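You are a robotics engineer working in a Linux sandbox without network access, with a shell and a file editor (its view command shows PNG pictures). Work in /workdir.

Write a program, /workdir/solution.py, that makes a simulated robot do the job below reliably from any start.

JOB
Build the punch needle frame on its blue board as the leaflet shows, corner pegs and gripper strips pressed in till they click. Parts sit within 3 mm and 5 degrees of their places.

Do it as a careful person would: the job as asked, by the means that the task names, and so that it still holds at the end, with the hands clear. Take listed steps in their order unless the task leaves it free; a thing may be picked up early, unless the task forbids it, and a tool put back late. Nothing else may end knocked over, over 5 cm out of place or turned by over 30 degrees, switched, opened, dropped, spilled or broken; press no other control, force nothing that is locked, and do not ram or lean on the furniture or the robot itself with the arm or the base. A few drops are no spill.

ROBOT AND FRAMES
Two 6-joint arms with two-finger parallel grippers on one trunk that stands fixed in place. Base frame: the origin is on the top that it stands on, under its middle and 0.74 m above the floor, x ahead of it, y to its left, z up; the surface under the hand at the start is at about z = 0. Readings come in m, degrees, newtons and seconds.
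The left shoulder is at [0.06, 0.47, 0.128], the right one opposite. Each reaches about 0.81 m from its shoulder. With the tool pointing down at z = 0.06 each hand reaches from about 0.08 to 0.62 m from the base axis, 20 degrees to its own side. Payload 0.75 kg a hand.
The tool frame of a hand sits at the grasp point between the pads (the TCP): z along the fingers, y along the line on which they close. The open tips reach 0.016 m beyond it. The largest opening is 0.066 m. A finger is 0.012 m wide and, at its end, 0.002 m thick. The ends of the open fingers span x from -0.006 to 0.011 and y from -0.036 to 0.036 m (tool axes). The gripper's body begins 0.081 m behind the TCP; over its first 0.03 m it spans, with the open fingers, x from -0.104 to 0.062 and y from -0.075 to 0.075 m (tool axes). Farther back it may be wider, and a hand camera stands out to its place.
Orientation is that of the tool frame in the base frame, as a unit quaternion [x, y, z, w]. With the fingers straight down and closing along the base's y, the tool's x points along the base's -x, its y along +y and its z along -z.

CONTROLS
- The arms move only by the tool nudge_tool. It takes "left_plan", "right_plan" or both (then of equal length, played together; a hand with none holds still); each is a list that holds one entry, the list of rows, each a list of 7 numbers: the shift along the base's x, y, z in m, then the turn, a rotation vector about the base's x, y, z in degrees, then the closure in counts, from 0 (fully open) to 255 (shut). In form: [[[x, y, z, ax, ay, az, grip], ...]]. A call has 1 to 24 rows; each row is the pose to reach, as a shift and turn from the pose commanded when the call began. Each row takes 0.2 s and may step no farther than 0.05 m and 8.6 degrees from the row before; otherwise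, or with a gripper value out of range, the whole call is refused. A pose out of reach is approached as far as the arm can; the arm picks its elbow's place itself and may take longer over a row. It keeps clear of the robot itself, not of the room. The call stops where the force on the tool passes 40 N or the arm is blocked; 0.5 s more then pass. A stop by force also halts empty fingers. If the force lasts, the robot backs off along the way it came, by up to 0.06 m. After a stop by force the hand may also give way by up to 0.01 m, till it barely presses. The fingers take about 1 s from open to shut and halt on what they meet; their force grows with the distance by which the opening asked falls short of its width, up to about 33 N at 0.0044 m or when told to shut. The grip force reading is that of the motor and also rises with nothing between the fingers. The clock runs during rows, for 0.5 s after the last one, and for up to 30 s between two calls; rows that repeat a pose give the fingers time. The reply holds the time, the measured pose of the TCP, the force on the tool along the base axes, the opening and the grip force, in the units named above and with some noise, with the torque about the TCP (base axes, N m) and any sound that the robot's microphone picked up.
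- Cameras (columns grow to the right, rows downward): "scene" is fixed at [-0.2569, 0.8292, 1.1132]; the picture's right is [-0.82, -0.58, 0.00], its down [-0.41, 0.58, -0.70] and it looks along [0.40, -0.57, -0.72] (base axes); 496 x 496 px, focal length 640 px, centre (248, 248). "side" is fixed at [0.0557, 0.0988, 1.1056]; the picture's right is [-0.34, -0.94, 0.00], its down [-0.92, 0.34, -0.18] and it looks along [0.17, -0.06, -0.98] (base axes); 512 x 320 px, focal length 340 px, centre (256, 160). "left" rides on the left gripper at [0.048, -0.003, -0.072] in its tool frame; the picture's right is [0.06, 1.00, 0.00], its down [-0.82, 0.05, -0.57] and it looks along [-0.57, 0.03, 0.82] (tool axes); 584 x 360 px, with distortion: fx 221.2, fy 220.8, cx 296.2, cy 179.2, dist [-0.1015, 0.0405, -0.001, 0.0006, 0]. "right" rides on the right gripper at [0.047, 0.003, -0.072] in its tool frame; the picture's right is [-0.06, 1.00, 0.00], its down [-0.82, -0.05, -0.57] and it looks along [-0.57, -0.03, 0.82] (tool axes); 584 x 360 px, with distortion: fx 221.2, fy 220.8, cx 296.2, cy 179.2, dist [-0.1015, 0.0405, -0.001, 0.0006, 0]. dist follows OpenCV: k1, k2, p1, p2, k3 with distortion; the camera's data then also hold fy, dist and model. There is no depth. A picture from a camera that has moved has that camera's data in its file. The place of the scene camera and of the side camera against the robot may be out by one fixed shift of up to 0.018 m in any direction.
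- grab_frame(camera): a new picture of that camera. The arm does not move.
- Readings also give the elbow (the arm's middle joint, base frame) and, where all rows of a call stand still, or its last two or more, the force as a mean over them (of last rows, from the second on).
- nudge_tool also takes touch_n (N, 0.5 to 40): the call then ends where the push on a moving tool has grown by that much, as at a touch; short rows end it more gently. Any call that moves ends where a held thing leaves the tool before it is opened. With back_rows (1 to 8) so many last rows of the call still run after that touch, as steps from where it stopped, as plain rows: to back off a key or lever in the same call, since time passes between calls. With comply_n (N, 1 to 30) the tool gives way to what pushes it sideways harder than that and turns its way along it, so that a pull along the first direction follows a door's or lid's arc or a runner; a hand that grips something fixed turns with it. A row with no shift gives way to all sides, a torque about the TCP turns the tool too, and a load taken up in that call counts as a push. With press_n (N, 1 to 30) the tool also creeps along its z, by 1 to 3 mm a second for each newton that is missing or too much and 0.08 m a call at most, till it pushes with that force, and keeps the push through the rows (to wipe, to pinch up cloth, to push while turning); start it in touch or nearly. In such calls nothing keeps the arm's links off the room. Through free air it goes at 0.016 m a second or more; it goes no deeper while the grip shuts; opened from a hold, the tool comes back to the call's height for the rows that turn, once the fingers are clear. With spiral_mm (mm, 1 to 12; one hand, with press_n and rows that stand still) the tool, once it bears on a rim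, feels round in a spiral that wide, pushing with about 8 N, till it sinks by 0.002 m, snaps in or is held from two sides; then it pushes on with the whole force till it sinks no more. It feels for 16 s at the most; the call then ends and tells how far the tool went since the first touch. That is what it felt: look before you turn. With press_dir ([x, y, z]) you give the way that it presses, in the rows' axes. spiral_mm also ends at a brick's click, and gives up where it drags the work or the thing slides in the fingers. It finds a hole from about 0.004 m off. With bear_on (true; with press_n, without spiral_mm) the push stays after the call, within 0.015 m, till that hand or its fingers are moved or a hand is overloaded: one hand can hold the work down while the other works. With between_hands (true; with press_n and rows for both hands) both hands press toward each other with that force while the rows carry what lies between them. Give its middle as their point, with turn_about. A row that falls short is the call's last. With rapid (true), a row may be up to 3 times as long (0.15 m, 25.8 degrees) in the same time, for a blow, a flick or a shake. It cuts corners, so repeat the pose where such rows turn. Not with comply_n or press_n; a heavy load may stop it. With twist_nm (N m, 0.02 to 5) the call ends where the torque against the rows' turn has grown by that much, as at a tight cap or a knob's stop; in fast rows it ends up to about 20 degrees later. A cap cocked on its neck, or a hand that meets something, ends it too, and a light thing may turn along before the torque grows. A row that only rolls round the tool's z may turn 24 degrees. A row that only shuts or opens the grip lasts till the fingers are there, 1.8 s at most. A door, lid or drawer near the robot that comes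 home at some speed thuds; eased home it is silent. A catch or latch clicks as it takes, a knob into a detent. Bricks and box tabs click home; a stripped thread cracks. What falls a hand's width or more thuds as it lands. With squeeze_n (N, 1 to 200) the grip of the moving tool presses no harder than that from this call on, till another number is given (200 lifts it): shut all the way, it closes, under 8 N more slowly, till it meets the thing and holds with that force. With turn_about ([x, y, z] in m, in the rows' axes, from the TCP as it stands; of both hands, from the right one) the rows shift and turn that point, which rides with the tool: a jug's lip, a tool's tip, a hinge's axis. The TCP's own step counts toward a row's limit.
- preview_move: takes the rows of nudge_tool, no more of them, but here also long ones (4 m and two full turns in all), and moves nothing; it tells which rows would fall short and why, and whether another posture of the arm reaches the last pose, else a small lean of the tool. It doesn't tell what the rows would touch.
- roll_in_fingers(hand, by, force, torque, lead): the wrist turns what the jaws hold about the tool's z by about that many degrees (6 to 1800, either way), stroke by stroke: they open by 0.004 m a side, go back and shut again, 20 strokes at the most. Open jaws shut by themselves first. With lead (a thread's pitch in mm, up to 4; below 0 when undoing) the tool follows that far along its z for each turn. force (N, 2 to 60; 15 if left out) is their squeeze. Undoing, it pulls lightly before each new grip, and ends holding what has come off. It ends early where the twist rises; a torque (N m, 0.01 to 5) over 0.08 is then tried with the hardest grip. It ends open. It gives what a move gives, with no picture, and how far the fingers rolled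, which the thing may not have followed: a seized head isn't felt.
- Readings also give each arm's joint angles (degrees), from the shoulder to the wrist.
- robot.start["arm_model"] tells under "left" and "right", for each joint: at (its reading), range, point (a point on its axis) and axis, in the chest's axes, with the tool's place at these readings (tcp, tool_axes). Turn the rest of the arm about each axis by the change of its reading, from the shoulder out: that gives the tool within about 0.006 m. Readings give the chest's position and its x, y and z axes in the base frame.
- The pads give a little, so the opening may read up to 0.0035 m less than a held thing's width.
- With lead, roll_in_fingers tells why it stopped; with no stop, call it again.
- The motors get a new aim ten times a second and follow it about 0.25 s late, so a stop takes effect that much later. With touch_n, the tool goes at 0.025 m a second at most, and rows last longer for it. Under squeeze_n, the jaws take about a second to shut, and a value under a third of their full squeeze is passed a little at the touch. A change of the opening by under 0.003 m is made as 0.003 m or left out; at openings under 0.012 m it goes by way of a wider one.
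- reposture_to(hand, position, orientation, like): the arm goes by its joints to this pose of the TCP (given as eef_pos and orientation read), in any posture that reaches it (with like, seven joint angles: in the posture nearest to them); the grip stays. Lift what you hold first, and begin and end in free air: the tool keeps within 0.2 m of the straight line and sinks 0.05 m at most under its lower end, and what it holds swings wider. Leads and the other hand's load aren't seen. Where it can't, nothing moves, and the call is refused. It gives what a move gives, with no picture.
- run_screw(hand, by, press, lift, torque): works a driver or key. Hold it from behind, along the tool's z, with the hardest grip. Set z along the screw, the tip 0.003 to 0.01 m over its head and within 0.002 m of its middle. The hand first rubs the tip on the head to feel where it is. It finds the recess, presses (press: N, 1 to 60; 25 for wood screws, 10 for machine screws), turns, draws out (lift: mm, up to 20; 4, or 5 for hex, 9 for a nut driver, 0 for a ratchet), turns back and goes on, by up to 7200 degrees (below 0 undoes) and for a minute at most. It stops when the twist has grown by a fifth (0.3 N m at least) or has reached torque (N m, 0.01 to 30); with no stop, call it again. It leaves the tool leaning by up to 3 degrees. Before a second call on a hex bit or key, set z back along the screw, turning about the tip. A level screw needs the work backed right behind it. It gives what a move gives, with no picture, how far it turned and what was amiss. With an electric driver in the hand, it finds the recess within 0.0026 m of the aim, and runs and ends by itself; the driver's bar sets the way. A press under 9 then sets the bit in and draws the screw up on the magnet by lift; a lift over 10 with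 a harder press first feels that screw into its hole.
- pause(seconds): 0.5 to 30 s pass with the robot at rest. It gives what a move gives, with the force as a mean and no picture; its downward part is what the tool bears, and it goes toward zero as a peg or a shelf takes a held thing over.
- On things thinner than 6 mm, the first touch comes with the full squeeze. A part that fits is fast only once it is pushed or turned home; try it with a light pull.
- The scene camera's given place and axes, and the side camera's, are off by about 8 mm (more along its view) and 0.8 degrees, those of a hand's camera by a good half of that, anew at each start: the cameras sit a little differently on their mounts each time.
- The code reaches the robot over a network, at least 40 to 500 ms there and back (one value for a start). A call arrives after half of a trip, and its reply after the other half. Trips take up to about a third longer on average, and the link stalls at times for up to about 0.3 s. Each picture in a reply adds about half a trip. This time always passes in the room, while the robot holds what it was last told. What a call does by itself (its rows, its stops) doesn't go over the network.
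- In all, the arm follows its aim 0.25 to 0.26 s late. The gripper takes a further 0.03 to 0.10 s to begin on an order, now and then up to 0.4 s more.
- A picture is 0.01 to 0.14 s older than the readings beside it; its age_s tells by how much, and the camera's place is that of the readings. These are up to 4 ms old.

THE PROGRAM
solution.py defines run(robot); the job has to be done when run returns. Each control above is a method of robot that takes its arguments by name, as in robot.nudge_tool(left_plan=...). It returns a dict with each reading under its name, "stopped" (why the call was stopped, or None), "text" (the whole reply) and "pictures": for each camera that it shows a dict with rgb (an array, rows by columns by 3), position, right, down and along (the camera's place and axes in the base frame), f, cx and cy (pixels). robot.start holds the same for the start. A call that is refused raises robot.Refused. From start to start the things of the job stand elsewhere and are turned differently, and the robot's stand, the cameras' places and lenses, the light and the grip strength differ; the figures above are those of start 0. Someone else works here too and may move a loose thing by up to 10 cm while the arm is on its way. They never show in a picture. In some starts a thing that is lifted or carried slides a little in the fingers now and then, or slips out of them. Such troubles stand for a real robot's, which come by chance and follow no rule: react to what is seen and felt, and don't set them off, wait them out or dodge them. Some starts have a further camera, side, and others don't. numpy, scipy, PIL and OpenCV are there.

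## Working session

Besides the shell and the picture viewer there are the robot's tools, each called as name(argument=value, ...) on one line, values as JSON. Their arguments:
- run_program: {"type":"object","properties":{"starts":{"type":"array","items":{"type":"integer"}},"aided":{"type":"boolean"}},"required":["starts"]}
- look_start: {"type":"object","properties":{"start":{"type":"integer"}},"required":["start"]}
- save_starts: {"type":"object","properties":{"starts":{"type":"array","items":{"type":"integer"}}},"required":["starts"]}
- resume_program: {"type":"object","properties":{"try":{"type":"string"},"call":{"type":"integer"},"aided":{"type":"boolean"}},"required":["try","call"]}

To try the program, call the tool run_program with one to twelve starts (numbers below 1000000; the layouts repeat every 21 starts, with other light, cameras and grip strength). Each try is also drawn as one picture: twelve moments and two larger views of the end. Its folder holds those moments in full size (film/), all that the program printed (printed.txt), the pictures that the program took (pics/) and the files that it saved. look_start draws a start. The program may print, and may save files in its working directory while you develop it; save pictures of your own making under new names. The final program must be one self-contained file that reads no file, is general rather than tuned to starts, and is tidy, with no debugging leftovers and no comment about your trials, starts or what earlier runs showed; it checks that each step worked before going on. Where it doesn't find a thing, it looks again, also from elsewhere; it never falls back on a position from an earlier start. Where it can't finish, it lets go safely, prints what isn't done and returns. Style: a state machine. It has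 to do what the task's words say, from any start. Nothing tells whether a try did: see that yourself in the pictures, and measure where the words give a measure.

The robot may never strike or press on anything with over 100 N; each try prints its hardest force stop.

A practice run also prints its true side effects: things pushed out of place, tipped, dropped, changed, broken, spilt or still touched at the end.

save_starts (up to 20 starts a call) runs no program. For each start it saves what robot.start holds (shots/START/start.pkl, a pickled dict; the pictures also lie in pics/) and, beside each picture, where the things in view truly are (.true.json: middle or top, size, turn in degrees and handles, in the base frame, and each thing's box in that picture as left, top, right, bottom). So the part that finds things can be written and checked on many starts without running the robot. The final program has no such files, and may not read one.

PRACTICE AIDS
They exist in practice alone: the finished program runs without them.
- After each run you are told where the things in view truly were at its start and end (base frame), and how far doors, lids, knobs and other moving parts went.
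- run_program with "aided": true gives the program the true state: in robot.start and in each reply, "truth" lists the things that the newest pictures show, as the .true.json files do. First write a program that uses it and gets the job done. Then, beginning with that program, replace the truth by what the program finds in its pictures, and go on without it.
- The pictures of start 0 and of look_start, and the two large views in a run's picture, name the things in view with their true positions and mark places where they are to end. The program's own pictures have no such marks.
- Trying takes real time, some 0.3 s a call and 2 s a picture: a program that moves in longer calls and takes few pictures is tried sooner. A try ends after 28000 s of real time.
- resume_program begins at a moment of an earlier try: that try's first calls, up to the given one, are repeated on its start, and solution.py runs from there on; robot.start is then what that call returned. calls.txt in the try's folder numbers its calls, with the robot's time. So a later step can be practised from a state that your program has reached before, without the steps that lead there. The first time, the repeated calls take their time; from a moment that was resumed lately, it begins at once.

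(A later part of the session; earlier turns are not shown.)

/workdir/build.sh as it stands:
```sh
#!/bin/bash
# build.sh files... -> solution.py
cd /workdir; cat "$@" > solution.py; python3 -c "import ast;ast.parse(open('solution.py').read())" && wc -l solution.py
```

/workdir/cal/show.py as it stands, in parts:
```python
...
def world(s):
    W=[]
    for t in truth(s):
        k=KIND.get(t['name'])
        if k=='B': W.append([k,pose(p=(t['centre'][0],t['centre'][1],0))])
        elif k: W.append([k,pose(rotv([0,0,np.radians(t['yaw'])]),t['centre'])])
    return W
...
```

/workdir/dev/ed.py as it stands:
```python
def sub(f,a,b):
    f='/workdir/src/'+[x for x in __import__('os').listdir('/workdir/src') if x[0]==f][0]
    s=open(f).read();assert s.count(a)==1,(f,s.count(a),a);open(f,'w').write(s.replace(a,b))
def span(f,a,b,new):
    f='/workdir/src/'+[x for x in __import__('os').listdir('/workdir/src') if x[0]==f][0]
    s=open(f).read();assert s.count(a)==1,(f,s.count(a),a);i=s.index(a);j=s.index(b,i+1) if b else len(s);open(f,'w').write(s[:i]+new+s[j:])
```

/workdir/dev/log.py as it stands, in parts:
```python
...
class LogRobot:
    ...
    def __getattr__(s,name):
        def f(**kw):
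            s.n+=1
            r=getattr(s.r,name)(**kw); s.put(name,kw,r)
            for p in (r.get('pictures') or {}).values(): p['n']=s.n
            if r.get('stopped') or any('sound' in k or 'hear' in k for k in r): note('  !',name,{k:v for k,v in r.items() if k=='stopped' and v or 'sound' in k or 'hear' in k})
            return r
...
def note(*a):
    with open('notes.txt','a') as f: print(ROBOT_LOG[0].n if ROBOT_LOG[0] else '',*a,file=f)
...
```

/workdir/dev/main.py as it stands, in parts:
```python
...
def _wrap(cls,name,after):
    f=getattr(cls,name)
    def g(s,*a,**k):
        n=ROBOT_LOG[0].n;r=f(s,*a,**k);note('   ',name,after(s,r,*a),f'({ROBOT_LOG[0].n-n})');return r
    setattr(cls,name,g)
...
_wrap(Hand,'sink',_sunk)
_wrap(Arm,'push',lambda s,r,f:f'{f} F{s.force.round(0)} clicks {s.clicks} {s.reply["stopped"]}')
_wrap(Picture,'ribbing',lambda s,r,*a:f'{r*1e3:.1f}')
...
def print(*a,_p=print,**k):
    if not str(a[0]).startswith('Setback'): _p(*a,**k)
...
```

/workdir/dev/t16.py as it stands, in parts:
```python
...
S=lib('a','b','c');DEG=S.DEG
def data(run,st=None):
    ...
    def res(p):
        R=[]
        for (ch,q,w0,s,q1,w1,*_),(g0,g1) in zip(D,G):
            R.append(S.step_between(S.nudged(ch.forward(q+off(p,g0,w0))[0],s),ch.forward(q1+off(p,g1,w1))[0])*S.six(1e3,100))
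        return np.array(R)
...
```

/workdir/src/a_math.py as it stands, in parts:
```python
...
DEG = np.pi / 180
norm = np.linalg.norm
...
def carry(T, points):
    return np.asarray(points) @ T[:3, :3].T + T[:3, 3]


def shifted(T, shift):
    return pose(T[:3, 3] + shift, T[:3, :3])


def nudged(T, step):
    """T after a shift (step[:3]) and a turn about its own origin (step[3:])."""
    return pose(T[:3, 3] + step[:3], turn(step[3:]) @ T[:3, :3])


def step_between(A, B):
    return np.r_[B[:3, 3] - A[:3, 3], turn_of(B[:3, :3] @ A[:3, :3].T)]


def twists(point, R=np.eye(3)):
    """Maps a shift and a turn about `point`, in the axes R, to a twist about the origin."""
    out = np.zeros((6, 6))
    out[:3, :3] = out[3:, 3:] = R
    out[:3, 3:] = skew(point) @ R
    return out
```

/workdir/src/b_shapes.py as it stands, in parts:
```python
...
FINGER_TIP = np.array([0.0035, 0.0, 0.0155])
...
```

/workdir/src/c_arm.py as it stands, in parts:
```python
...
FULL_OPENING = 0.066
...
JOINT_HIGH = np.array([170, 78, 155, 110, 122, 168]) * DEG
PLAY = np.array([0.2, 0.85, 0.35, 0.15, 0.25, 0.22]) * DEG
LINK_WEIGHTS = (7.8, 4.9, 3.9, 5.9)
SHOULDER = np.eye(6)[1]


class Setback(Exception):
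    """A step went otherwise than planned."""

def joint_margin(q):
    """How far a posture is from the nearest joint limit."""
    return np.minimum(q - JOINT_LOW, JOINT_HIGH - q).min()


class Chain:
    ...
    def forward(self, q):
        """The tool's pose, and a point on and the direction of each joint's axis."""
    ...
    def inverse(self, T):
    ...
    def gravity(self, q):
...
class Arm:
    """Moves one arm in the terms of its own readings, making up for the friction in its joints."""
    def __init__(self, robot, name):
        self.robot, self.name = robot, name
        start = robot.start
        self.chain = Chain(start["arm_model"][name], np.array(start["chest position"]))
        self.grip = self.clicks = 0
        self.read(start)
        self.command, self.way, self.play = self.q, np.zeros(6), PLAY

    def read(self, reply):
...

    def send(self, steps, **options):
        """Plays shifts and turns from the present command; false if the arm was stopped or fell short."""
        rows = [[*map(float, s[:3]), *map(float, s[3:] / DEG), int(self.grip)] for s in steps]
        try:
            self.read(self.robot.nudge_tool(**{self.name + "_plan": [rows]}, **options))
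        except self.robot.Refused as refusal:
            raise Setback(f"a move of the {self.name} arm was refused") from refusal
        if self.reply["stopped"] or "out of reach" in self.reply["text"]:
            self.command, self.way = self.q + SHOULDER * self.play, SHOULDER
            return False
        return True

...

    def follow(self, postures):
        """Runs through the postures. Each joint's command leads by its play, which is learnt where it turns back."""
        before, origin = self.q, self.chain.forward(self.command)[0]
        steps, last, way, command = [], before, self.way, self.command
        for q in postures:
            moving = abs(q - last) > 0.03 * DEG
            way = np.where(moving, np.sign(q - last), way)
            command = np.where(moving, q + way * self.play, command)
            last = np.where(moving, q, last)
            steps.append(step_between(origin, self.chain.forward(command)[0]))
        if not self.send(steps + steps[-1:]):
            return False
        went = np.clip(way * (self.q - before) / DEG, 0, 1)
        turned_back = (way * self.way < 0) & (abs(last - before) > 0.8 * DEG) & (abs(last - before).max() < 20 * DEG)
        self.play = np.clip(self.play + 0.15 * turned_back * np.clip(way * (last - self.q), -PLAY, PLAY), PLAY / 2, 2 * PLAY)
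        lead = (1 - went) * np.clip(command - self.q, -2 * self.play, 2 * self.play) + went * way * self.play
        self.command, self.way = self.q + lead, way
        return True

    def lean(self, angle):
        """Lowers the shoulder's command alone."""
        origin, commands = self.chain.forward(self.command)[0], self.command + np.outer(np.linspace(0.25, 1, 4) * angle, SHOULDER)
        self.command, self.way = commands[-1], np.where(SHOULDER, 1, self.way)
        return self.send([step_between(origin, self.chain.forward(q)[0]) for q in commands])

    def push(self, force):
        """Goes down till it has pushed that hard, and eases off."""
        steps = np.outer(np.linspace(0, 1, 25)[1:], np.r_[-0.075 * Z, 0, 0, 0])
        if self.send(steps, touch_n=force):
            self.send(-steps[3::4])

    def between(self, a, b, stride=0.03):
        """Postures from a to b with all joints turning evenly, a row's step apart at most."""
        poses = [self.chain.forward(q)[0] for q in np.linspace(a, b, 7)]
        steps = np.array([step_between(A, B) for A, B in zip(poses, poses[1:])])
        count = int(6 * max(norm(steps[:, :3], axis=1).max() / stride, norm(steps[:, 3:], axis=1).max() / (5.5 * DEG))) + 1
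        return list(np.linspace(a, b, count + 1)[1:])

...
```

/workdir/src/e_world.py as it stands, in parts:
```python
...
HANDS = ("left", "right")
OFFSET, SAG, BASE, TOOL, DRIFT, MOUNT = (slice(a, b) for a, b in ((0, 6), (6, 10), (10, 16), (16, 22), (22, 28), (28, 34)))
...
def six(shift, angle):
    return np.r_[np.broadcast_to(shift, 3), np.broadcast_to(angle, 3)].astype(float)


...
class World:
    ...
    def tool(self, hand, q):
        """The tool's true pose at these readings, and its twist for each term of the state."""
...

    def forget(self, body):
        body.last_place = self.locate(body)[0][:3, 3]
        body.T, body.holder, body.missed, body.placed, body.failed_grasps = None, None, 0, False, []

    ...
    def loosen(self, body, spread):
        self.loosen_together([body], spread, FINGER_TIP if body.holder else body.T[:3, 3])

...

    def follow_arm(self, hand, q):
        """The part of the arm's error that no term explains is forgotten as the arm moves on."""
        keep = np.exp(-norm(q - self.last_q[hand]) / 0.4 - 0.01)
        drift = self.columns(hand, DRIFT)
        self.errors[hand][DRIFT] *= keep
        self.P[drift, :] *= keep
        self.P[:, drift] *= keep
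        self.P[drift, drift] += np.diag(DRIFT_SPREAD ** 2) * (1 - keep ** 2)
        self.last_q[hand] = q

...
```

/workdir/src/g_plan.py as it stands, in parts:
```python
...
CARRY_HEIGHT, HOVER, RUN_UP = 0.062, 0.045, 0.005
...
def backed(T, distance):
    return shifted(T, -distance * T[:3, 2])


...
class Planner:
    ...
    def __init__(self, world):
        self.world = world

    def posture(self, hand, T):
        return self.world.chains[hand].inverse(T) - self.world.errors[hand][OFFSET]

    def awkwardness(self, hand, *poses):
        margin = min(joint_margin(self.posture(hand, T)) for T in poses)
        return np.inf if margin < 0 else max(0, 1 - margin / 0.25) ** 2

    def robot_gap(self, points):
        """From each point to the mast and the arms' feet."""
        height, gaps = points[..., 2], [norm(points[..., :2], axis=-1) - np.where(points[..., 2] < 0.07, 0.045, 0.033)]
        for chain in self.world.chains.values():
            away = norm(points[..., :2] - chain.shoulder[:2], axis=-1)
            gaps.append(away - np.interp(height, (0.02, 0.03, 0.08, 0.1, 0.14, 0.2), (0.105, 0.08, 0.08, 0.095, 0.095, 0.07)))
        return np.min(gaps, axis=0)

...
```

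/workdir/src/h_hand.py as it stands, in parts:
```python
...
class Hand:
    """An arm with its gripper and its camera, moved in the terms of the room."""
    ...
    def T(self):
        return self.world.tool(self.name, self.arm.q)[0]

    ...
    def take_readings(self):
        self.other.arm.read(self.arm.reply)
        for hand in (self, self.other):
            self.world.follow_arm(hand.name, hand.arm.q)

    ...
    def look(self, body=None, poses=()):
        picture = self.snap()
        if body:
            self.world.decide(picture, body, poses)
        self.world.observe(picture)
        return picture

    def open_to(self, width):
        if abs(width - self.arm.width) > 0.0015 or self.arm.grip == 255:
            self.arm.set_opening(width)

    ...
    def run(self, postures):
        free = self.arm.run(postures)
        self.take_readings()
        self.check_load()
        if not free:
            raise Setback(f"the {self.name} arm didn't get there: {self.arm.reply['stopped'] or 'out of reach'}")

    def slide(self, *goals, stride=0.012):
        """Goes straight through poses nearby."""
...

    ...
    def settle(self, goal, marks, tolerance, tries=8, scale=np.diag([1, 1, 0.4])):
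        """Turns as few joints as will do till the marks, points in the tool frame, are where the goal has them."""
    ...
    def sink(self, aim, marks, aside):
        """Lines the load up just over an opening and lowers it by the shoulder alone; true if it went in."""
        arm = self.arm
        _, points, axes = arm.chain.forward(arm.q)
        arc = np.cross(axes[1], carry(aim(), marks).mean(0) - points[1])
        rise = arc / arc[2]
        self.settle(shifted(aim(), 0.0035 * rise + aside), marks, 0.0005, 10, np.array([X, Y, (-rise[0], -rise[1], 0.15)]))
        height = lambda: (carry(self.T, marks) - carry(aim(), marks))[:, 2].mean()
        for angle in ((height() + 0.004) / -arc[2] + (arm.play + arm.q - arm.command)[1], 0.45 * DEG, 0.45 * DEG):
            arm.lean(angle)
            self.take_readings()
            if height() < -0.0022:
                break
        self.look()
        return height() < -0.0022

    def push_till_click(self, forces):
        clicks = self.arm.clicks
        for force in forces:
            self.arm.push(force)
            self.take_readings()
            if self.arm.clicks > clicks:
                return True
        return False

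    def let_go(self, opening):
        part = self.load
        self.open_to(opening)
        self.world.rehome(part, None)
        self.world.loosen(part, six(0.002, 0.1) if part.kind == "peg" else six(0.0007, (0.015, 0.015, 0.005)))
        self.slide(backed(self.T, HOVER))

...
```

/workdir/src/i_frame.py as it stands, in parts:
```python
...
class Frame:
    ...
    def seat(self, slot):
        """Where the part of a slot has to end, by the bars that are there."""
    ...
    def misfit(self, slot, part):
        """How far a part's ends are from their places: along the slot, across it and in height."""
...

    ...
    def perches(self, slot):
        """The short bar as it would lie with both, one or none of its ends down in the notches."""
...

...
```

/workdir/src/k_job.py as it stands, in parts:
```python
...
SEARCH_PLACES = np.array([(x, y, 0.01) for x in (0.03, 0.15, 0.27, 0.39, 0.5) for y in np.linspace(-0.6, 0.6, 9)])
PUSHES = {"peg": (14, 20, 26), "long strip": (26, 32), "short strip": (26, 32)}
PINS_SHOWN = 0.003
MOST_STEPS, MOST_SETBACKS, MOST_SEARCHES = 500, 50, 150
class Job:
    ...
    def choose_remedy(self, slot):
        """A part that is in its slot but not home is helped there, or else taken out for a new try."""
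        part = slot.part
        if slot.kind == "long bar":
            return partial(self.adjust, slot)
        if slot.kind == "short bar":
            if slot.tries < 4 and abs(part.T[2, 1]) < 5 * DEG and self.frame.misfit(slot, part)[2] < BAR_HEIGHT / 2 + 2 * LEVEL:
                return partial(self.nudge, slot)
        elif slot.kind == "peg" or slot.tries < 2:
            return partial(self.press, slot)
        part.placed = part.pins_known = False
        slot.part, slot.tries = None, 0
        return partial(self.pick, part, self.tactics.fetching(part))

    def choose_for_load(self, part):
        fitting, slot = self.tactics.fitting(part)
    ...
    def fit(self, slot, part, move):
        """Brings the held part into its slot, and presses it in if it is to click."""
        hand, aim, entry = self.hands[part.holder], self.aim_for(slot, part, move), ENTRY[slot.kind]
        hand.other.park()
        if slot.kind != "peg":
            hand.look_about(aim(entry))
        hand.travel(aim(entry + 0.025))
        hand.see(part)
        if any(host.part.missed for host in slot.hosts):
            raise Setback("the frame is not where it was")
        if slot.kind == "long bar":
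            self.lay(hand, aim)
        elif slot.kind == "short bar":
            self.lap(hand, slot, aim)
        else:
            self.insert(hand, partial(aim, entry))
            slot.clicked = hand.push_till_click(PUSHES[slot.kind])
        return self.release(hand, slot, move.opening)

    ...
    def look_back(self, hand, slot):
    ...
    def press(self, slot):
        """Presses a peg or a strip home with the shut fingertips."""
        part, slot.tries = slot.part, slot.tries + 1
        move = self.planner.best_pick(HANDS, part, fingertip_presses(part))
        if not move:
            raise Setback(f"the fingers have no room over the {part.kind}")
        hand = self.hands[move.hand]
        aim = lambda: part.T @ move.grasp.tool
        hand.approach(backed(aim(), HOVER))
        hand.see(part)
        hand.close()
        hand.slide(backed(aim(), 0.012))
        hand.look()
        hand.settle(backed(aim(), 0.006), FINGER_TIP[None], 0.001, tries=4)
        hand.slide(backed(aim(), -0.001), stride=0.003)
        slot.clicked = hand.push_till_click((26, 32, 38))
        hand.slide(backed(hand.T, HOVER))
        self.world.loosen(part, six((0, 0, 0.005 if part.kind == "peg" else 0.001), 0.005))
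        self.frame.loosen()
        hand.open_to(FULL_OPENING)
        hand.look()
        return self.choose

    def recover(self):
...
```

```bash
cd /workdir/dev; export OMP_NUM_THREADS=1; sed -i 's/S.six(1e3,100)/np.repeat([1e3,100],3)/' t16.py; python3 t16.py 027 030 007_start43 007_start48 007_start53 008_start42 008_start45 008_start50 008_start58 008_start59 2>&1 | tail -28
```

```text
['027', '030', '007_start43', '007_start48', '007_start53', '008_start42', '008_start45', '008_start50', '008_start58', '008_start59'] 422 rms0 [1.557 1.495 4.292 1.381 1.232 0.466] 
    p [0.455 0.092 0.198 0.32  0.022 0.093 0.399] rms [1.355 1.295 1.531 0.411 0.413 0.401] g [2.431 5.028 7.676] [3.003 3.486 3.658]
['027'] 48 rms0 [1.586 1.486 4.373 1.303 1.232 0.498] 
    p [0.481 0.104 0.201 0.03  0.121 0.085 0.045] rms [1.467 1.238 1.618 0.355 0.394 0.462] g [2.353 4.364 7.578] [2.796 3.456 3.607]
['030'] 131 rms0 [1.384 1.532 4.456 1.379 1.264 0.478] 
    p [ 0.498  0.082  0.196  0.624 -0.081  0.109  0.605] rms [1.319 1.454 1.773 0.438 0.467 0.421] g [2.304 5.059 8.045] [3.029 3.429 3.731]
['007_start43'] 27 rms0 [1.155 1.023 3.626 1.368 1.247 0.413] 
    p [ 0.355  0.112  0.188  0.433 -0.008  0.127  0.348] rms [0.708 1.002 0.652 0.427 0.341 0.322] g [2.909 5.394 7.314] [3.228 3.505 3.635]
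['007_start48'] 30 rms0 [2.234 1.659 4.352 1.308 0.907 0.435] 
    p [ 0.139  0.138  0.175 -0.154  0.169  0.119  1.614] rms [1.865 1.262 1.7   0.487 0.395 0.438] g [2.9   5.197 7.301] [3.049 3.503 3.648]
['007_start53'] 30 rms0 [2.138 2.057 4.24  1.262 0.985 0.466] 
    p [ 0.631  0.082  0.207 -0.725  0.333  0.011  0.681] rms [1.955 1.74  1.342 0.527 0.459 0.37 ] g [2.705 5.388 7.869] [3.02  3.503 3.631]
['008_start42'] 34 rms0 [1.195 1.361 3.577 1.44  1.537 0.458] 
    p [0.403 0.105 0.201 0.036 0.105 0.117 0.749] rms [0.959 1.136 0.948 0.292 0.319 0.333] g [2.515 4.545 7.288] [3.132 3.477 3.647]
['008_start45'] 30 rms0 [1.127 1.242 4.374 1.329 1.163 0.485] 
    p [0.428 0.1   0.22  0.203 0.055 0.093 0.435] rms [0.757 1.038 1.01  0.435 0.401 0.378] g [2.758 4.681 7.338] [3.094 3.492 3.631]
['008_start50'] 30 rms0 [1.391 1.381 4.649 1.326 1.511 0.348] 
    p [ 0.303  0.112  0.197 -0.049  0.138  0.097  0.142] rms [0.993 0.698 0.5   0.375 0.381 0.382] g [2.9   5.4   7.313] [3.053 3.514 3.658]
['008_start58'] 30 rms0 [1.759 1.453 4.022 1.268 1.009 0.493] 
    p [ 0.545  0.08   0.204  1.184 -0.215  0.063 -0.839] rms [1.263 0.951 0.974 0.337 0.414 0.426] g [2.453 4.857 7.351] [2.909 3.481 3.63 ]
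['008_start59'] 32 rms0 [1.647 1.324 4.474 1.627 1.099 0.452] 
    p [0.443 0.088 0.192 0.243 0.066 0.114 0.438] rms [1.209 1.093 1.017 0.314 0.341 0.365] g [2.653 5.293 7.965] [2.995 3.505 3.618]
```

```bash
cd /workdir/dev; export OMP_NUM_THREADS=1; cat > q.py <<'E'
from t16 import *
D=[d for r in '027 030 007_start43 007_start48 007_start53 008_start42 008_start45 008_start50 008_start58 008_start59'.split() for d in data(r)]
G=[(d[0].gravity(d[1]),d[0].gravity(d[4])) for d in D]
def off(p,g,w):
    pl=p[:6].copy();pl[1]+=p[6]*abs(g[1]);pl[2]+=p[11]*(abs(g[2])-3.4);return (w*pl-np.r_[0,p[7:11],0]*g)*DEG
def res(p): return np.array([S.step_between(S.nudged(ch.forward(q+off(p,g0,w0))[0],s),ch.forward(q1+off(p,g1,w1))[0])*np.repeat([1e3,200],3) for (ch,q,w0,s,q1,w1,*_),(g0,g1) in zip(D,G)])
p0=np.r_[.2,.45,.35,.15,.25,.22,.09,.2,.1,0,.4,0];f=least_squares(lambda p:res(p).ravel(),p0,loss='soft_l1',f_scale=1.5)
print(f.x,res(f.x).std(0),np.sqrt(np.diag(np.linalg.inv(f.jac.T@f.jac))))
R=res(f.x);sz=np.array([np.linalg.norm(d[3][:3]) for d in D])
for a,b in((0,.03),(.03,.07),(.07,.2),(.2,1)): m=(sz>a)&(sz<=b);print(a,b,m.sum(),R[m].std(0),R[m].mean(0))
print(np.percentile([g[1] for g in G],(5,50,95),axis=0))
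E
python3 q.py
```

```text
[0.132 0.422 0.372 0.071 0.174 0.176 0.094 0.195 0.111 1.361 0.884 0.015] [1.279 1.208 1.514 0.749 0.759 0.774] [0.007 0.024 0.009 0.012 0.011 0.014 0.004 0.003 0.007 0.157 0.163 0.033]
0 0.03 46 [1.076 1.026 1.73  0.837 0.747 0.795] [ 0.344  0.125  0.149 -0.051  0.031 -0.056]
0.03 0.07 61 [1.074 1.154 1.544 0.71  0.795 0.897] [ 0.034  0.18  -0.464  0.062  0.257  0.143]
0.07 0.2 235 [1.224 1.15  1.29  0.717 0.718 0.707] [ 0.103 -0.01  -0.017 -0.058 -0.004  0.022]
0.2 1 80 [1.618 1.472 1.872 0.804 0.827 0.838] [ 0.302 -0.007 -0.186 -0.102  0.009 -0.018]
[[ 0.     2.431  3.003 -0.217 -0.166  0.   ]
 [ 0.     5.028  3.486 -0.026 -0.045  0.   ]
 [ 0.     7.676  3.658  0.153  0.075  0.   ]]
```

```bash
cd /workdir/dev; export OMP_NUM_THREADS=1; cat > q.py <<'E'
from ed import *
sub('c','''PLAY = np.array([0.2, 0.85, 0.35, 0.15, 0.25, 0.22]) * DEG
LINK_WEIGHTS = (7.8, 4.9, 3.9, 5.9)
SHOULDER = np.eye(6)[1]
''','''LINK_WEIGHTS = (7.8, 4.9, 3.9, 5.9)
SHOULDER = np.eye(6)[1]
PLAY, PLAY_PER_NM = np.array([0.18, 0.42, 0.37, 0.13, 0.22, 0.2]) * DEG, 0.094 * DEG * SHOULDER
SAG_PER_NM = np.array([0, 0.195, 0.11, 1.3, 0.9, 0]) * DEG
STIFFNESS = np.array([80, 250, 290, 45, 60, 25])
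''')
sub('c','self.command, self.way, self.play = self.q, np.zeros(6), PLAY','self.command, self.way, self.extra_play = self.q, np.zeros(6), np.zeros(6)')
sub('c','''    def send(self, steps''','''    def play(self, q):
        """By how much each joint's command must lead before the joint moves."""
        return PLAY + self.extra_play + PLAY_PER_NM * abs(self.chain.gravity(q))

    def steps_to(self, commands):
        """The shifts and turns from the present command to others, with the arm's sag made up for."""
        origin, *aims = (self.chain.forward(q - SAG_PER_NM * self.chain.gravity(q))[0] for q in (self.command, *commands))
        return [step_between(origin, aim) for aim in aims]

    def send(self, steps''')
sub('c','self.q + SHOULDER * self.play, SHOULDER','self.q + SHOULDER * self.play(self.q), SHOULDER')
span('c','    def follow','    def between','''    def follow(self, postures):
        """Runs through the postures. Each joint's command leads by its play, which is learnt where it turns back."""
        before = last = self.q
        commands, way, command = [], self.way, self.command
        for q in postures:
            moving = abs(q - last) > 0.03 * DEG
            way = np.where(moving, np.sign(q - last), way)
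            command = np.where(moving, q + way * self.play(q), command)
            last = np.where(moving, q, last)
            commands.append(command)
        if not self.send(self.steps_to(commands + commands[-1:])):
            return False
        went = np.clip(way * (self.q - before) / DEG, 0, 1)
        turned_back = (way * self.way < 0) & (abs(last - before) > 0.8 * DEG) & (abs(last - before).max() < 20 * DEG)
        learnt = 0.1 * turned_back * np.clip(way * (last - self.q), -PLAY, PLAY)
        self.extra_play = np.clip(self.extra_play + learnt, -PLAY / 2, PLAY)
        play = self.play(self.q)
        lead = (1 - went) * np.clip(command - self.q, -2 * play, 2 * play) + went * way * play
        self.command, self.way = self.q + lead, way
        return True

    def lead_to(self, command, way):
        """Moves the command, whether the arm can follow it or not."""
        steps = self.steps_to(np.linspace(self.command, command, 5)[1:])
        self.command, self.way = command, way
        return self.send(steps)

    def lean(self, angle):
        """Lowers the shoulder's command alone."""
        return self.lead_to(self.command + angle * SHOULDER, np.where(SHOULDER, 1, self.way))

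''')
sub('h','(arm.play + arm.q - arm.command)[1]','(arm.play(arm.q) + arm.q - arm.command)[1]')
span('h','    def push_till_click','    def let_go','''    def push_till_click(self, most_force, most_way):
        """Pushes straight down, harder while it gets no farther. Each joint's command leads by what that force bends it."""
        arm, force = self.arm, 0.0
        clicks, floor = arm.clicks, arm.T[2, 3] - most_way
        while force <= most_force and arm.T[2, 3] > floor and arm.clicks == clicks:
            T, points, axes = arm.chain.forward(arm.q + self.world.errors[self.name][OFFSET])
            levers, height = -np.cross(axes, carry(T, FINGER_TIP) - points)[:, 2], arm.T[2, 3]
            descent = arm.chain.inverse(shifted(arm.T, -0.003 * Z)) - arm.q
            way = np.sign(descent) * (abs(descent) > 0.1 * DEG)
            if not arm.lead_to(arm.q + descent + way * arm.play(arm.q) + force * levers / STIFFNESS, way):
                break
            force += 4 * (height - arm.T[2, 3] < 0.0015)
        arm.lead_to(arm.q, np.zeros(6))
        self.take_readings()
        return arm.clicks > clicks

''')
sub('h','''        if not free:
            raise''','''        if not free:
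            self.planner.failures[self.name].append(self.world.tool(self.name, postures[-1])[0])
            raise''')
sub('g','''        self.world = world

    def posture(self, hand, T):
        return self.world.chains[hand].inverse(T) - self.world.errors[hand][OFFSET]

    def awkwardness(self, hand, *poses):
        margin = min(joint_margin(self.posture(hand, T)) for T in poses)
        return np.inf if margin < 0 else max(0, 1 - margin / 0.25) ** 2
''','''        self.world, self.failures = world, {hand: [] for hand in HANDS}

    def posture(self, hand, T):
        errors = self.world.errors[hand]
        return self.world.chains[hand].inverse(shifted(T, -errors[BASE][:3])) - errors[OFFSET]

    def awkwardness(self, hand, *poses):
        """The cost of being near a joint's limit, of being stretched out, and of poses that the arm has failed to reach."""
        postures = np.array([self.posture(hand, T) for T in poses])
        margin = joint_margin(postures)
        if margin < 0:
            return np.inf
        failures = sum(any(norm(T[:3, 3] - F[:3, 3]) < 0.03 and np.sum(T[:3, :3] * F[:3, :3]) > 2.9 for T in poses) for F in self.failures[hand])
        return max(0, 1 - margin / 0.25) ** 2 + (max(0, 48 * DEG - postures[:, 2].min()) / (15 * DEG)) ** 2 + 2 * failures
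''')
sub('g','''norm(points[..., :2], axis=-1) - np.where(points[..., 2] < 0.07, 0.045, 0.033)]''','''norm(points[..., :2], axis=-1) - 0.045]''')
sub('k','PUSHES = {"peg": (14, 20, 26), "long strip": (26, 32), "short strip": (26, 32)}\n','')
sub('k','''            slot.clicked = hand.push_till_click(PUSHES[slot.kind])
''','''            slot.clicked = hand.push_till_click(12 if slot.kind == "peg" else 4, hand.T[2, 3] - aim(-0.003)[2, 3])
''')
sub('k','''        hand.settle(backed(aim(), 0.006), FINGER_TIP[None], 0.001, tries=4)
        hand.slide(backed(aim(), -0.001), stride=0.003)
        slot.clicked = hand.push_till_click((26, 32, 38))
        hand.slide(backed(hand.T, HOVER))
        self.world.loosen(part, six((0, 0, 0.005 if part.kind == "peg" else 0.001), 0.005))
        self.frame.loosen()
        hand.open_to(FULL_OPENING)
        hand.look()
        return self.choose
''','''        hand.slide(backed(aim(), 0.004), stride=0.004)
        hand.settle(backed(aim(), 0.003), FINGER_TIP[None], 0.001, tries=4)
        slot.clicked = hand.push_till_click(24, self.frame.misfit(slot, part)[2] + 0.009)
        hand.slide(backed(hand.T, HOVER))
        self.frame.loosen()
        return self.look_back(hand, slot)
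''')
sub('k','''        if slot.kind == "short bar":
            self.world.loosen(slot.part, six(0.0015, (0.02, 0.02, 0.005)))
            hand.look(slot.part, self.frame.perches(slot))
        else:
            hand.look()
''','''        if slot.kind == "short bar":
            self.world.loosen(slot.part, six(0.0015, (0.02, 0.02, 0.005)))
            hand.look(slot.part, self.frame.perches(slot))
        else:
            if slot.clicked:
                self.world.attach(slot.part, self.frame.seat(slot), slot.hosts[0].part)
            elif slot.kind == "peg":
                self.world.loosen(slot.part, six((0, 0, 0.004), 0.01))
            hand.look()
''')
sub('e','''    def forget(self''','''    def attach(self, body, T, host):
        """Starts a body's estimate anew, at a pose that is fixed to another body."""
        J = np.eye(len(self.P))
        J[body.slot] = 0
        J[body.slot, host.slot] = twists(host.T[:3, 3] - T[:3, 3])
        body.T, self.P = T, J @ self.P @ J.T
        self.loosen(body, six(0.0003, 0.004))

    def forget(self''')
s=open('main.py').read()
s=s.replace('''_wrap(Arm,'push',lambda s,r,f:f'{f} F{s.force.round(0)} clicks {s.clicks} {s.reply["stopped"]}')''','''_lead=Arm.lead_to;LEADS=[]
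def _l(s,c,w):
    T=s.T;r=_lead(s,c,w);LEADS.append(f"{(s.T[2,3]-T[2,3])*1e3:.1f}/{s.force[2]:.0f}/{norm(s.force[:2]):.0f}");return r
Arm.lead_to=_l
_pt=Hand.push_till_click
def _p(s,a,b):
    LEADS.clear();T=s.T;r=_pt(s,a,b);note('    push',r,' '.join(LEADS),'drift',((s.T-T)[:2,3]*1e3).round(1));return r
Hand.push_till_click=_p''')
open('main.py','w').write(s)
s=open('log.py').read().replace("{k:v for k,v in r.items() if k=='stopped' and v or 'sound' in k or 'hear' in k}","r.get('heard',''),(r.get('stopped') or '')[:90]").replace("if r.get('stopped') or any('sound' in k or 'hear' in k for k in r):","if 'out of reach' in r.get('text',''): note('  !',r['text'][r['text'].find('out of reach')+44:][:90].split('\\n')[0])\n            if r.get('stopped') or r.get('heard'):")
open('log.py','w').write(s)
E
python3 q.py; cd ..; ./build.sh src/*.py dev/log.py dev/main.py; cd dev; time python3 plansim.py $(seq 0 20) 2>&1 | cut -c1-250 | tail -30
```

```text
2497 solution.py
0 y0 0.15 undone 0 2s 1L0.2>F0.1 2L0.4>F0.1 3L0.2>F0.1 4L0.2>F0.1 11R1.0>H0.8>F0.7 9R1.1>H0.8>F0.7 12R1.2>H0.8>F0.8 10R7.0>S(0.23,-0.09) 10R0.1>H0.8>F0.9 6R5.2>F2.9 5R6.4>S(0.27,-0.03) 5L1.1>F0.9 7R3.2>F2.4 8R6.4>S(0.24,-0.03) 8L1.0>F0.9
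1 y0 0.13 undone 0 1s 2L0.2>F0.1 1L0.3>F0.1 3L0.2>F0.1 4L0.2>F0.1 10R0.2>H0.8>F0.7 12R0.3>H0.8>F0.7 11R0.6>H0.8>F0.9 9R1.1>H0.8>F1.1 5R4.1>F3.2 6L5.5>F2.3 7R0.2>H0.2>F0.9 8R6.4>S(0.24,-0.04) 8L1.1>F0.9
2 y0 0.13 undone 0 1s 1L0.2>F0.1 2L0.2>F0.1 3L0.2>F0.1 4L0.2>F0.1 9R0.1>H0.8>F0.7 11R1.8>H0.8>F0.7 12R3.7>H0.6>F0.9 10R4.5>H0.6>F1.1 5R4.1>F3.2 6L6.2>F2.3 7R1.7>F1.6 8R7.2>S(0.24,-0.04) 8L1.1>F0.9
3 y0 0.17 undone 0 2s 1L0.2>F0.1 4L6.4>S(0.14,0.23) 2L0.2>F0.1 3L0.2>F0.1 4L0.2>F0.1 12R0.1>H0.8>F0.7 11R1.1>H0.8>F0.7 9R1.7>H0.8>F0.7 10R3.0>H0.8>F0.9 6R6.3>S(0.26,-0.03) 6L1.0>F0.9 5R6.4>S(0.26,-0.03) 5L1.0>F0.9 7R4.8>F3.9 8R6.2>S(0.24,-0.02) 8L1.0
4 y0 0.17 undone 0 2s 2L0.2>F0.1 7L5.9>S(0.38,0.39) 1L1.7>F0.1 3L0.2>F0.1 4L0.2>F0.1 9R0.1>H0.8>F0.7 11R0.1>H0.8>F0.7 12R0.1>H0.8>F0.7 10R3.9>H0.8>F0.9 6L3.1>F2.3 5R6.5>S(0.26,-0.03) 5L1.0>F0.9 7L1.0>F0.9 8R5.2>F4.3
5 y0 0.17 undone 0 2s 1L9.6>S(0.10,0.23) 2L0.2>F0.1 4L6.5>S(0.03,0.21) 1L0.2>F0.1 3L0.2>F0.1 4L0.2>F0.1 10R0.1>H0.8>F0.7 11R0.1>H0.8>F0.7 12R0.1>H0.8>F0.7 9R0.7>H0.8>F0.9 5R6.8>F3.2 6R7.2>S(0.10,0.00) 6L2.6>F0.9 7L1.2>F0.9 8R4.8>F3.9
6 y0 0.13 undone 0 1s 2L0.2>F0.1 1L0.3>F0.1 3L0.2>F0.1 4L0.2>F0.1 9R0.1>H0.8>F0.7 11R0.1>H0.8>F0.7 10R0.1>H0.8>F0.9 12R1.5>H0.8>F1.1 5R4.0>F3.2 6L5.5>F2.3 7R1.7>F1.6 8R4.7>H0.4>F0.9
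7 y0 0.13 undone 0 4s 2L0.2>F0.1 1L0.2>F0.1 3L0.2>F0.1 4L0.2>F0.1 9R0.2>H0.8>F0.7 12R2.7>H0.8>F0.7 11R5.6>S(0.38,-0.21) 11R0.1>H0.8>F0.9 10R6.5>H0.6>F1.1 5R4.0>F3.2 6L4.2>F2.3 7R1.7>F1.6 8R6.4>S(0.24,-0.04) 8L1.1>F0.9
8 y0 0.21 undone 0 2s 1L0.2>F0.1 2L0.3>F0.1 3L0.2>F0.1 4L1.6>F0.1 9R0.1>H0.8>F0.7 12R0.6>H0.8>F0.7 10R0.7>H0.8>F0.7 11R1.2>H0.8>F0.8 6R6.3>S(0.26,-0.03) 6L1.0>F0.9 5R6.4>S(0.26,-0.03) 5L1.0>F0.9 7L1.0>F0.9 8R6.1>S(0.21,-0.02) 8L1.0>F0.9
9 y0 0.13 undone 0 2s 2L0.2>F0.1 1L1.7>F0.1 3L0.2>F0.1 4L0.2>F0.1 9R0.1>H0.8>F0.7 10R0.1>H0.8>F0.7 11R0.1>H0.8>F0.9 12R0.7>H0.8>F1.1 5R4.1>F3.2 6L5.5>F2.3 8R1.7>F1.6 7L5.7>F2.3
10 y0 0.15 undone 0 2s 1L0.2>F0.1 2L0.2>F0.1 4L0.2>F0.1 3L0.2>F0.1 9R0.1>H0.8>F0.7 10R0.1>H0.8>F0.7 11R0.2>H0.8>F0.8 12R6.4>S(0.38,-0.22) 12R0.1>H0.8>F0.9 5R5.2>F2.9 6R6.5>S(0.26,-0.03) 6L1.0>F0.9 7R3.2>F3.0 8R6.5>S(0.24,-0.03) 8L1.0>F0.9
11 y0 0.13 undone 0 1s 2L0.2>F0.1 1L0.3>F0.1 3L0.2>F0.1 4L0.2>F0.1 10R0.6>H0.8>F0.7 11R1.0>H0.8>F0.7 9R1.2>H0.8>F0.9 12R4.7>H0.6>F1.1 5R4.1>F3.2 6L5.4>F2.3 7R1.7>F1.6 8R7.3>S(0.24,-0.04) 8L1.1>F0.9
12 y0 0.13 undone 0 1s 2L0.2>F0.1 1L2.9>F0.1 3L0.2>F0.1 4L0.2>F0.1 10R0.1>H0.8>F0.7 12R0.4>H0.8>F0.7 9R0.6>H0.8>F0.9 11R1.9>H0.6>F1.1 5R4.1>F3.2 6L4.5>F2.3 7R1.7>F1.6 8R6.5>S(0.24,-0.04) 8L1.1>F0.9
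13 y0 0.17 undone 0 2s 1L0.2>F0.1 4L6.4>S(0.14,0.23) 2L0.2>F0.1 3L0.2>F0.1 4L0.2>F0.1 9R0.1>H0.8>F0.7 10R0.1>H0.8>F0.7 12R0.4>H0.8>F0.7 11R1.9>H0.8>F0.9 6R6.3>S(0.26,-0.03) 6L1.0>F0.9 5R6.4>S(0.26,-0.03) 5L1.0>F0.9 7R4.8>F3.9 8R7.1>S(0.24,-0.02) 8L1.
14 y0 0.13 undone 0 1s 2L0.2>F0.1 1L2.7>F0.1 3L0.2>F0.1 4L0.2>F0.1 10R0.1>H0.8>F0.7 9R0.3>H0.8>F0.7 11R0.6>H0.8>F0.9 12R2.4>H0.8>F1.1 5R4.0>F3.2 6L5.7>F2.3 7R1.7>F1.6 8R6.4>S(0.24,-0.04) 8L1.2>F0.9
15 y0 0.13 undone 0 1s 2L0.2>F0.1 1L0.2>F0.1 3L0.2>F0.1 7L5.9>S(0.30,0.32) 4L0.2>F0.1 9R0.1>H0.8>F0.7 11R0.1>H0.8>F0.7 12R0.1>H0.8>F0.9 10R3.2>H0.8>F1.1 5R4.1>F3.2 6L5.5>F2.3 7L1.0>F0.9 8R7.5>S(0.24,-0.04) 8L1.1>F0.9
16 y0 0.17 undone 0 4s 1L0.2>F0.1 4L6.4>S(0.14,0.23) 2L1.4>F0.1 3L0.2>F0.1 4L0.2>F0.1 9R0.3>H0.8>F0.7 12R1.2>H0.8>F0.7 11R1.9>H0.6>F0.7 10R9.8>H0.2>F0.9 6R6.4>S(0.26,-0.03) 6L1.0>F0.9 5R6.5>S(0.26,-0.03) 5L1.0>F0.9 8R0.2>H0.8>F0.9 7R4.8>F3.9
17 y0 0.19 undone 0 2s 2L0.2>F0.1 1L0.4>F0.1 3L0.2>F0.1 4L0.2>F0.1 12R0.1>H0.8>F0.7 9R0.2>H0.8>F0.7 10R0.7>H0.8>F0.7 11R0.7>H0.8>F0.8 6L4.9>F2.3 5R6.4>S(0.27,-0.03) 5L1.1>F0.9 7L1.0>F0.9 8R6.1>S(0.23,-0.02) 8L1.0>F0.9
18 y0 0.13 undone 0 1s 2L0.2>F0.1 1L0.3>F0.1 3L0.2>F0.1 4L0.2>F0.1 12R0.3>H0.8>F0.7 11R0.3>H0.8>F0.7 10R0.6>H0.8>F0.9 9R2.3>H0.8>F1.1 5R4.1>F3.2 6L5.5>F2.3 7R1.7>F1.6 8R6.4>S(0.24,-0.04) 8L1.1>F0.9
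19 y0 0.17 undone 0 2s 1L0.2>F0.1 2L0.2>F0.1 3L0.2>F0.1 4L0.2>F0.1 11R0.1>H0.8>F0.7 12R0.1>H0.8>F0.7 10R2.7>H0.8>F0.7 9R3.9>H0.6>F0.9 6R6.4>S(0.26,-0.03) 6L1.0>F0.9 5R6.4>S(0.26,-0.03) 5L1.0>F0.9 7L3.4>F2.3 8R5.4>F3.4
20 y0 0.17 undone 0 3s 1L0.2>F0.1 4L6.4>S(0.14,0.23) 2L1.0>F0.1 3L0.2>F0.1 4L0.2>F0.1 9R0.1>H0.8>F0.7 10R0.1>H0.8>F0.7 11R0.3>H0.8>F0.7 12R5.7>S(0.35,-0.31) 12R0.1>H0.8>F0.9 6R6.4>S(0.27,-0.02) 6L1.0>F0.9 5R6.4>S(0.27,-0.02) 5L1.0>F0.9 7L3.3>F2.3 8R4
real	0m51.798s
user	0m51.240s
sys	0m0.357s
```

run_program(starts=[105,106,108,110], aided=true)

```text
start 105: the program ran to its end; ended at 505 s after 345 calls; force stops 0; side effects: none; picture: runs/033_start105/film.png
truly, at the start (base frame, m): long frame bar middle [0.199, 0.273, 0.02], turned 66.0 degrees; short frame bar middle [0.307, 0.335, 0.02], turned -90.0 degrees; short frame bar middle [0.424, 0.396, 0.02], turned -98.0 degrees; long gripper strip middle [0.226, -0.211, 0.015], turned 81.0 degrees; long gripper strip middle [0.275, -0.19, 0.015], turned -90.0 degrees; short gripper strip middle [0.333, -0.19, 0.015], turned -90.0 degrees; short gripper strip middle [0.442, -0.288, 0.015], turned 76.0 degrees; corner peg middle [0.156, -0.187, 0.009], turned 137.0 degrees; corner peg middle [0.275, -0.33, 0.028], turned -90.0 degrees; corner peg middle [0.302, -0.293, 0.017], turned 84.0 degrees; corner peg middle [0.347, -0.294, 0.017], turned 165.0 degrees; long frame bar middle [0.422, 0.059, 0.02], turned -78.0 degrees; frame kit board middle [0.317, 0.055, 0.016], turned -90.0 degrees; frame leaflet middle [0.592, 0.037, 0.133], turned -92.0 degrees; cream napkin middle [0.327, -0.492, 0.022], its own corners [[0.408, -0.422, 0.001], [0.369, -0.543, 0.001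], [0.342, -0.607, 0.001], [0.297, -0.437, 0.045]], 24% lying open
truly, at the end (base frame, m): long frame bar middle [0.218, 0.145, 0.02], turned -90.0 degrees; short frame bar middle [0.307, 0.335, 0.02], turned -90.0 degrees; short frame bar middle [0.129, 0.043, 0.012], turned 90.0 degrees; long gripper strip middle [0.226, -0.211, 0.015], turned 81.0 degrees; long gripper strip middle [0.275, -0.19, 0.015], turned -90.0 degrees; short gripper strip middle [0.333, -0.19, 0.015], turned -90.0 degrees; short gripper strip middle [0.442, -0.288, 0.015], turned 76.0 degrees; corner peg middle [0.156, -0.187, 0.009], turned 137.0 degrees; corner peg middle [0.275, -0.33, 0.028], turned -90.0 degrees; corner peg middle [0.303, -0.294, 0.017], turned -6.0 degrees; corner peg middle [0.348, -0.293, 0.017], turned 75.0 degrees; long frame bar middle [0.377, 0.144, 0.02], turned -90.0 degrees; cream napkin middle [0.327, -0.492, 0.022], its own corners [[0.408, -0.422, 0.001], [0.369, -0.543, 0.001], [0.342, -0.607, 0.001], [0.297, -0.437, 0.045]], 24% lying open; yellow t-shirt middle [0.286, 0.63, 0.032], its own corners (two of the hem, then the upper outer ends) [[0.29, 0.551, 0.001], [0.282, 0.623, 0.001], [0.384, 0.679, 0.001], [0.209, 0.575, 0.001]], the middle of its top edge [0.308, 0.714, 0.005], 20% lying open; frame kit board middle [0.317, 0.055, 0.016], turned -90.0 degrees
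Not done: short bar, short bar, peg, peg, peg, peg, long strip, long strip, short strip, short strip.

start 106: the program ran to its end; ended at 2268 s after 1506 calls; force stops 1, the hardest at 41 N; side effects: none; picture: runs/033_start106/film.png
truly, at the start (base frame, m): long frame bar middle [0.232, 0.395, 0.02], turned -90.0 degrees; short frame bar middle [0.313, 0.392, 0.02], turned 85.0 degrees; short frame bar middle [0.382, 0.385, 0.02], turned -90.0 degrees; long gripper strip middle [0.217, -0.14, 0.015], turned -90.0 degrees; long gripper strip middle [0.275, -0.14, 0.015], turned -90.0 degrees; short gripper strip middle [0.15, -0.02, 0.007], turned -100.0 degrees; short gripper strip middle [0.391, -0.14, 0.015], turned -90.0 degrees; corner peg middle [0.181, -0.136, 0.017], turned 127.0 degrees; corner peg middle [0.165, -0.181, 0.011], turned 143.0 degrees; corner peg middle [0.45, -0.25, 0.017], turned 87.0 degrees; corner peg middle [0.416, -0.308, 0.017], turned 69.0 degrees; long frame bar middle [0.327, 0.031, 0.02], turned 178.0 degrees; frame kit board middle [0.317, 0.105, 0.016], turned -90.0 degrees; frame leaflet middle [0.61, 0.107, 0.133], turned -98.0 degrees; cream napkin middle [0.327, -0.442, 0.022], its own corners [[0.408, -0.372, 0.001], [0.369, -0.493, 0.001], [0.342, -0.557, 0.001], [0.297, -0.387, 0.045]], 24% lying open
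truly, at the end (base frame, m): long frame bar middle [0.378, 0.128, 0.02], turned -88.0 degrees; short frame bar middle [0.301, 0.026, 0.02], turned -178.0 degrees; short frame bar middle [0.295, 0.225, 0.02], turned 2.0 degrees; long gripper strip middle [0.218, 0.123, 0.035], turned 92.0 degrees; long gripper strip middle [0.378, 0.128, 0.035], turned 91.0 degrees; short gripper strip middle [0.295, 0.225, 0.035], turned -178.0 degrees; short gripper strip middle [0.301, 0.026, 0.035], turned 1.0 degrees; corner peg middle [0.215, 0.223, 0.03], turned -179.0 degrees; corner peg middle [0.375, 0.228, 0.029], turned 49.0 degrees; corner peg middle [0.22, 0.023, 0.029], turned -150.0 degrees; corner peg middle [0.381, 0.028, 0.029], turned -29.0 degrees; long frame bar middle [0.218, 0.123, 0.02], turned 92.0 degrees; cream napkin middle [0.327, -0.442, 0.022], its own corners [[0.408, -0.372, 0.001], [0.369, -0.493, 0.001], [0.342, -0.557, 0.001], [0.297, -0.387, 0.045]], 24% lying open; yellow t-shirt middle [0.286, 0.68, 0.032], its own corners (two of the hem, then the upper outer ends) [[0.29, 0.601, 0.001], [0.282, 0.673, 0.001], [0.384, 0.729, 0.001], [0.209, 0.625, 0.001]], the middle of its top edge [0.308, 0.764, 0.005], 20% lying open; frame kit board middle [0.319, 0.105, 0.016], turned -90.0 degrees
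The frame is built.

start 108: the program ran to its end; ended at 511 s after 389 calls; force stops 0; side effects: none; picture: runs/033_start108/film.png
truly, at the start (base frame, m): long frame bar middle [0.217, 0.239, 0.02], turned -91.0 degrees; short frame bar middle [0.307, 0.285, 0.02], turned -90.0 degrees; short frame bar middle [0.38, 0.312, 0.02], turned -78.0 degrees; long gripper strip middle [0.171, -0.265, 0.015], turned -10.0 degrees; long gripper strip middle [0.275, -0.24, 0.015], turned -90.0 degrees; short gripper strip middle [0.325, -0.3, 0.015], turned 96.0 degrees; short gripper strip middle [0.372, -0.24, 0.015], turned -89.0 degrees; corner peg middle [0.248, -0.345, 0.017], turned 143.0 degrees; corner peg middle [0.181, -0.343, 0.017], turned 93.0 degrees; corner peg middle [0.37, -0.34, 0.017], turned 142.0 degrees; corner peg middle [0.413, -0.333, 0.017], turned 71.0 degrees; long frame bar middle [0.361, 0.038, 0.02], turned -115.0 degrees; frame kit board middle [0.317, 0.005, 0.016], turned -90.0 degrees; frame leaflet middle [0.603, -0.047, 0.133], turned -95.0 degrees; cream napkin middle [0.327, -0.542, 0.022], its own corners [[0.408, -0.472, 0.001], [0.369, -0.593, 0.001], [0.342, -0.657, 0.001], [0.297, -0.487, 0.045]], 24% lying open
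truly, at the end (base frame, m): long frame bar middle [0.217, 0.176, 0.02], turned -90.0 degrees; short frame bar middle [0.307, 0.285, 0.02], turned -90.0 degrees; short frame bar middle [0.133, 0.077, 0.012], turned 90.0 degrees; long gripper strip middle [0.171, -0.265, 0.015], turned -10.0 degrees; long gripper strip middle [0.275, -0.24, 0.015], turned -90.0 degrees; short gripper strip middle [0.325, -0.3, 0.015], turned 96.0 degrees; short gripper strip middle [0.372, -0.24, 0.015], turned -89.0 degrees; corner peg middle [0.248, -0.345, 0.017], turned 143.0 degrees; corner peg middle [0.181, -0.343, 0.017], turned 93.0 degrees; corner peg middle [0.37, -0.34, 0.017], turned 142.0 degrees; corner peg middle [0.413, -0.333, 0.017], turned 71.0 degrees; long frame bar middle [0.376, 0.175, 0.02], turned -90.0 degrees; cream napkin middle [0.327, -0.542, 0.022], its own corners [[0.408, -0.472, 0.001], [0.369, -0.593, 0.001], [0.342, -0.657, 0.001], [0.297, -0.487, 0.045]], 24% lying open; yellow t-shirt middle [0.286, 0.58, 0.032], its own corners (two of the hem, then the upper outer ends) [[0.29, 0.501, 0.001], [0.282, 0.573, 0.001], [0.384, 0.629, 0.001], [0.209, 0.525, 0.001]], the middle of its top edge [0.308, 0.664, 0.005], 20% lying open; frame kit board middle [0.317, 0.005, 0.016], turned -90.0 degrees
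Not done: short bar, short bar, peg, peg, peg, peg, long strip, long strip, short strip, short strip.

start 110: the program ran to its end; ended at 683 s after 505 calls; force stops 0; side effects: none; picture: runs/033_start110/film.png
truly, at the start (base frame, m): long frame bar middle [0.125, 0.29, 0.018], turned -1.0 degrees; short frame bar middle [0.307, 0.335, 0.02], turned -90.0 degrees; short frame bar middle [0.382, 0.335, 0.02], turned -90.0 degrees; long gripper strip middle [0.165, -0.277, 0.014], turned -175.0 degrees; long gripper strip middle [0.275, -0.19, 0.015], turned -90.0 degrees; short gripper strip middle [0.281, -0.032, 0.015], turned -163.0 degrees; short gripper strip middle [0.434, -0.283, 0.015], turned 159.0 degrees; corner peg middle [0.154, -0.328, 0.009], turned -67.0 degrees; corner peg middle [0.213, -0.207, 0.017], turned 149.0 degrees; corner peg middle [0.332, -0.282, 0.017], turned -165.0 degrees; corner peg middle [0.38, -0.235, 0.017], turned -118.0 degrees; long frame bar middle [0.308, 0.125, 0.02], turned -165.0 degrees; frame kit board middle [0.317, 0.055, 0.016], turned -90.0 degrees; frame leaflet middle [0.605, 0.019, 0.133], turned -84.0 degrees; cream napkin middle [0.327, -0.492, 0.022], its own corners [[0.408, -0.422, 0.001], [0.369, -0.543, 0.001], [0.342, -0.607, 0.001], [0.297, -0.437, 0.045]], 24% lying open
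truly, at the end (base frame, m): long frame bar middle [0.221, 0.165, 0.02], turned 91.0 degrees; short frame bar middle [0.319, 0.356, 0.02], turned 180.0 degrees; short frame bar middle [0.303, 0.066, 0.02], turned 0.0 degrees; long gripper strip middle [0.165, -0.277, 0.014], turned -175.0 degrees; long gripper strip middle [0.275, -0.19, 0.015], turned -90.0 degrees; short gripper strip middle [0.281, -0.032, 0.015], turned -163.0 degrees; short gripper strip middle [0.434, -0.283, 0.015], turned 159.0 degrees; corner peg middle [0.154, -0.328, 0.009], turned -67.0 degrees; corner peg middle [0.216, -0.204, 0.017], turned 149.0 degrees; corner peg middle [0.331, -0.278, 0.017], turned -164.0 degrees; corner peg middle [0.376, -0.233, 0.017], turned -118.0 degrees; long frame bar middle [0.381, 0.166, 0.02], turned -89.0 degrees; cream napkin middle [0.327, -0.492, 0.022], its own corners [[0.408, -0.422, 0.001], [0.369, -0.543, 0.001], [0.342, -0.607, 0.001], [0.297, -0.437, 0.045]], 24% lying open; yellow t-shirt middle [0.286, 0.63, 0.032], its own corners (two of the hem, then the upper outer ends) [[0.29, 0.551, 0.001], [0.282, 0.623, 0.001], [0.384, 0.679, 0.001], [0.209, 0.575, 0.001]], the middle of its top edge [0.308, 0.714, 0.005], 20% lying open; frame kit board middle [0.317, 0.055, 0.016], turned -90.0 degrees
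Not done: short bar, peg, peg, peg, peg, long strip, long strip, short strip, short strip.
```

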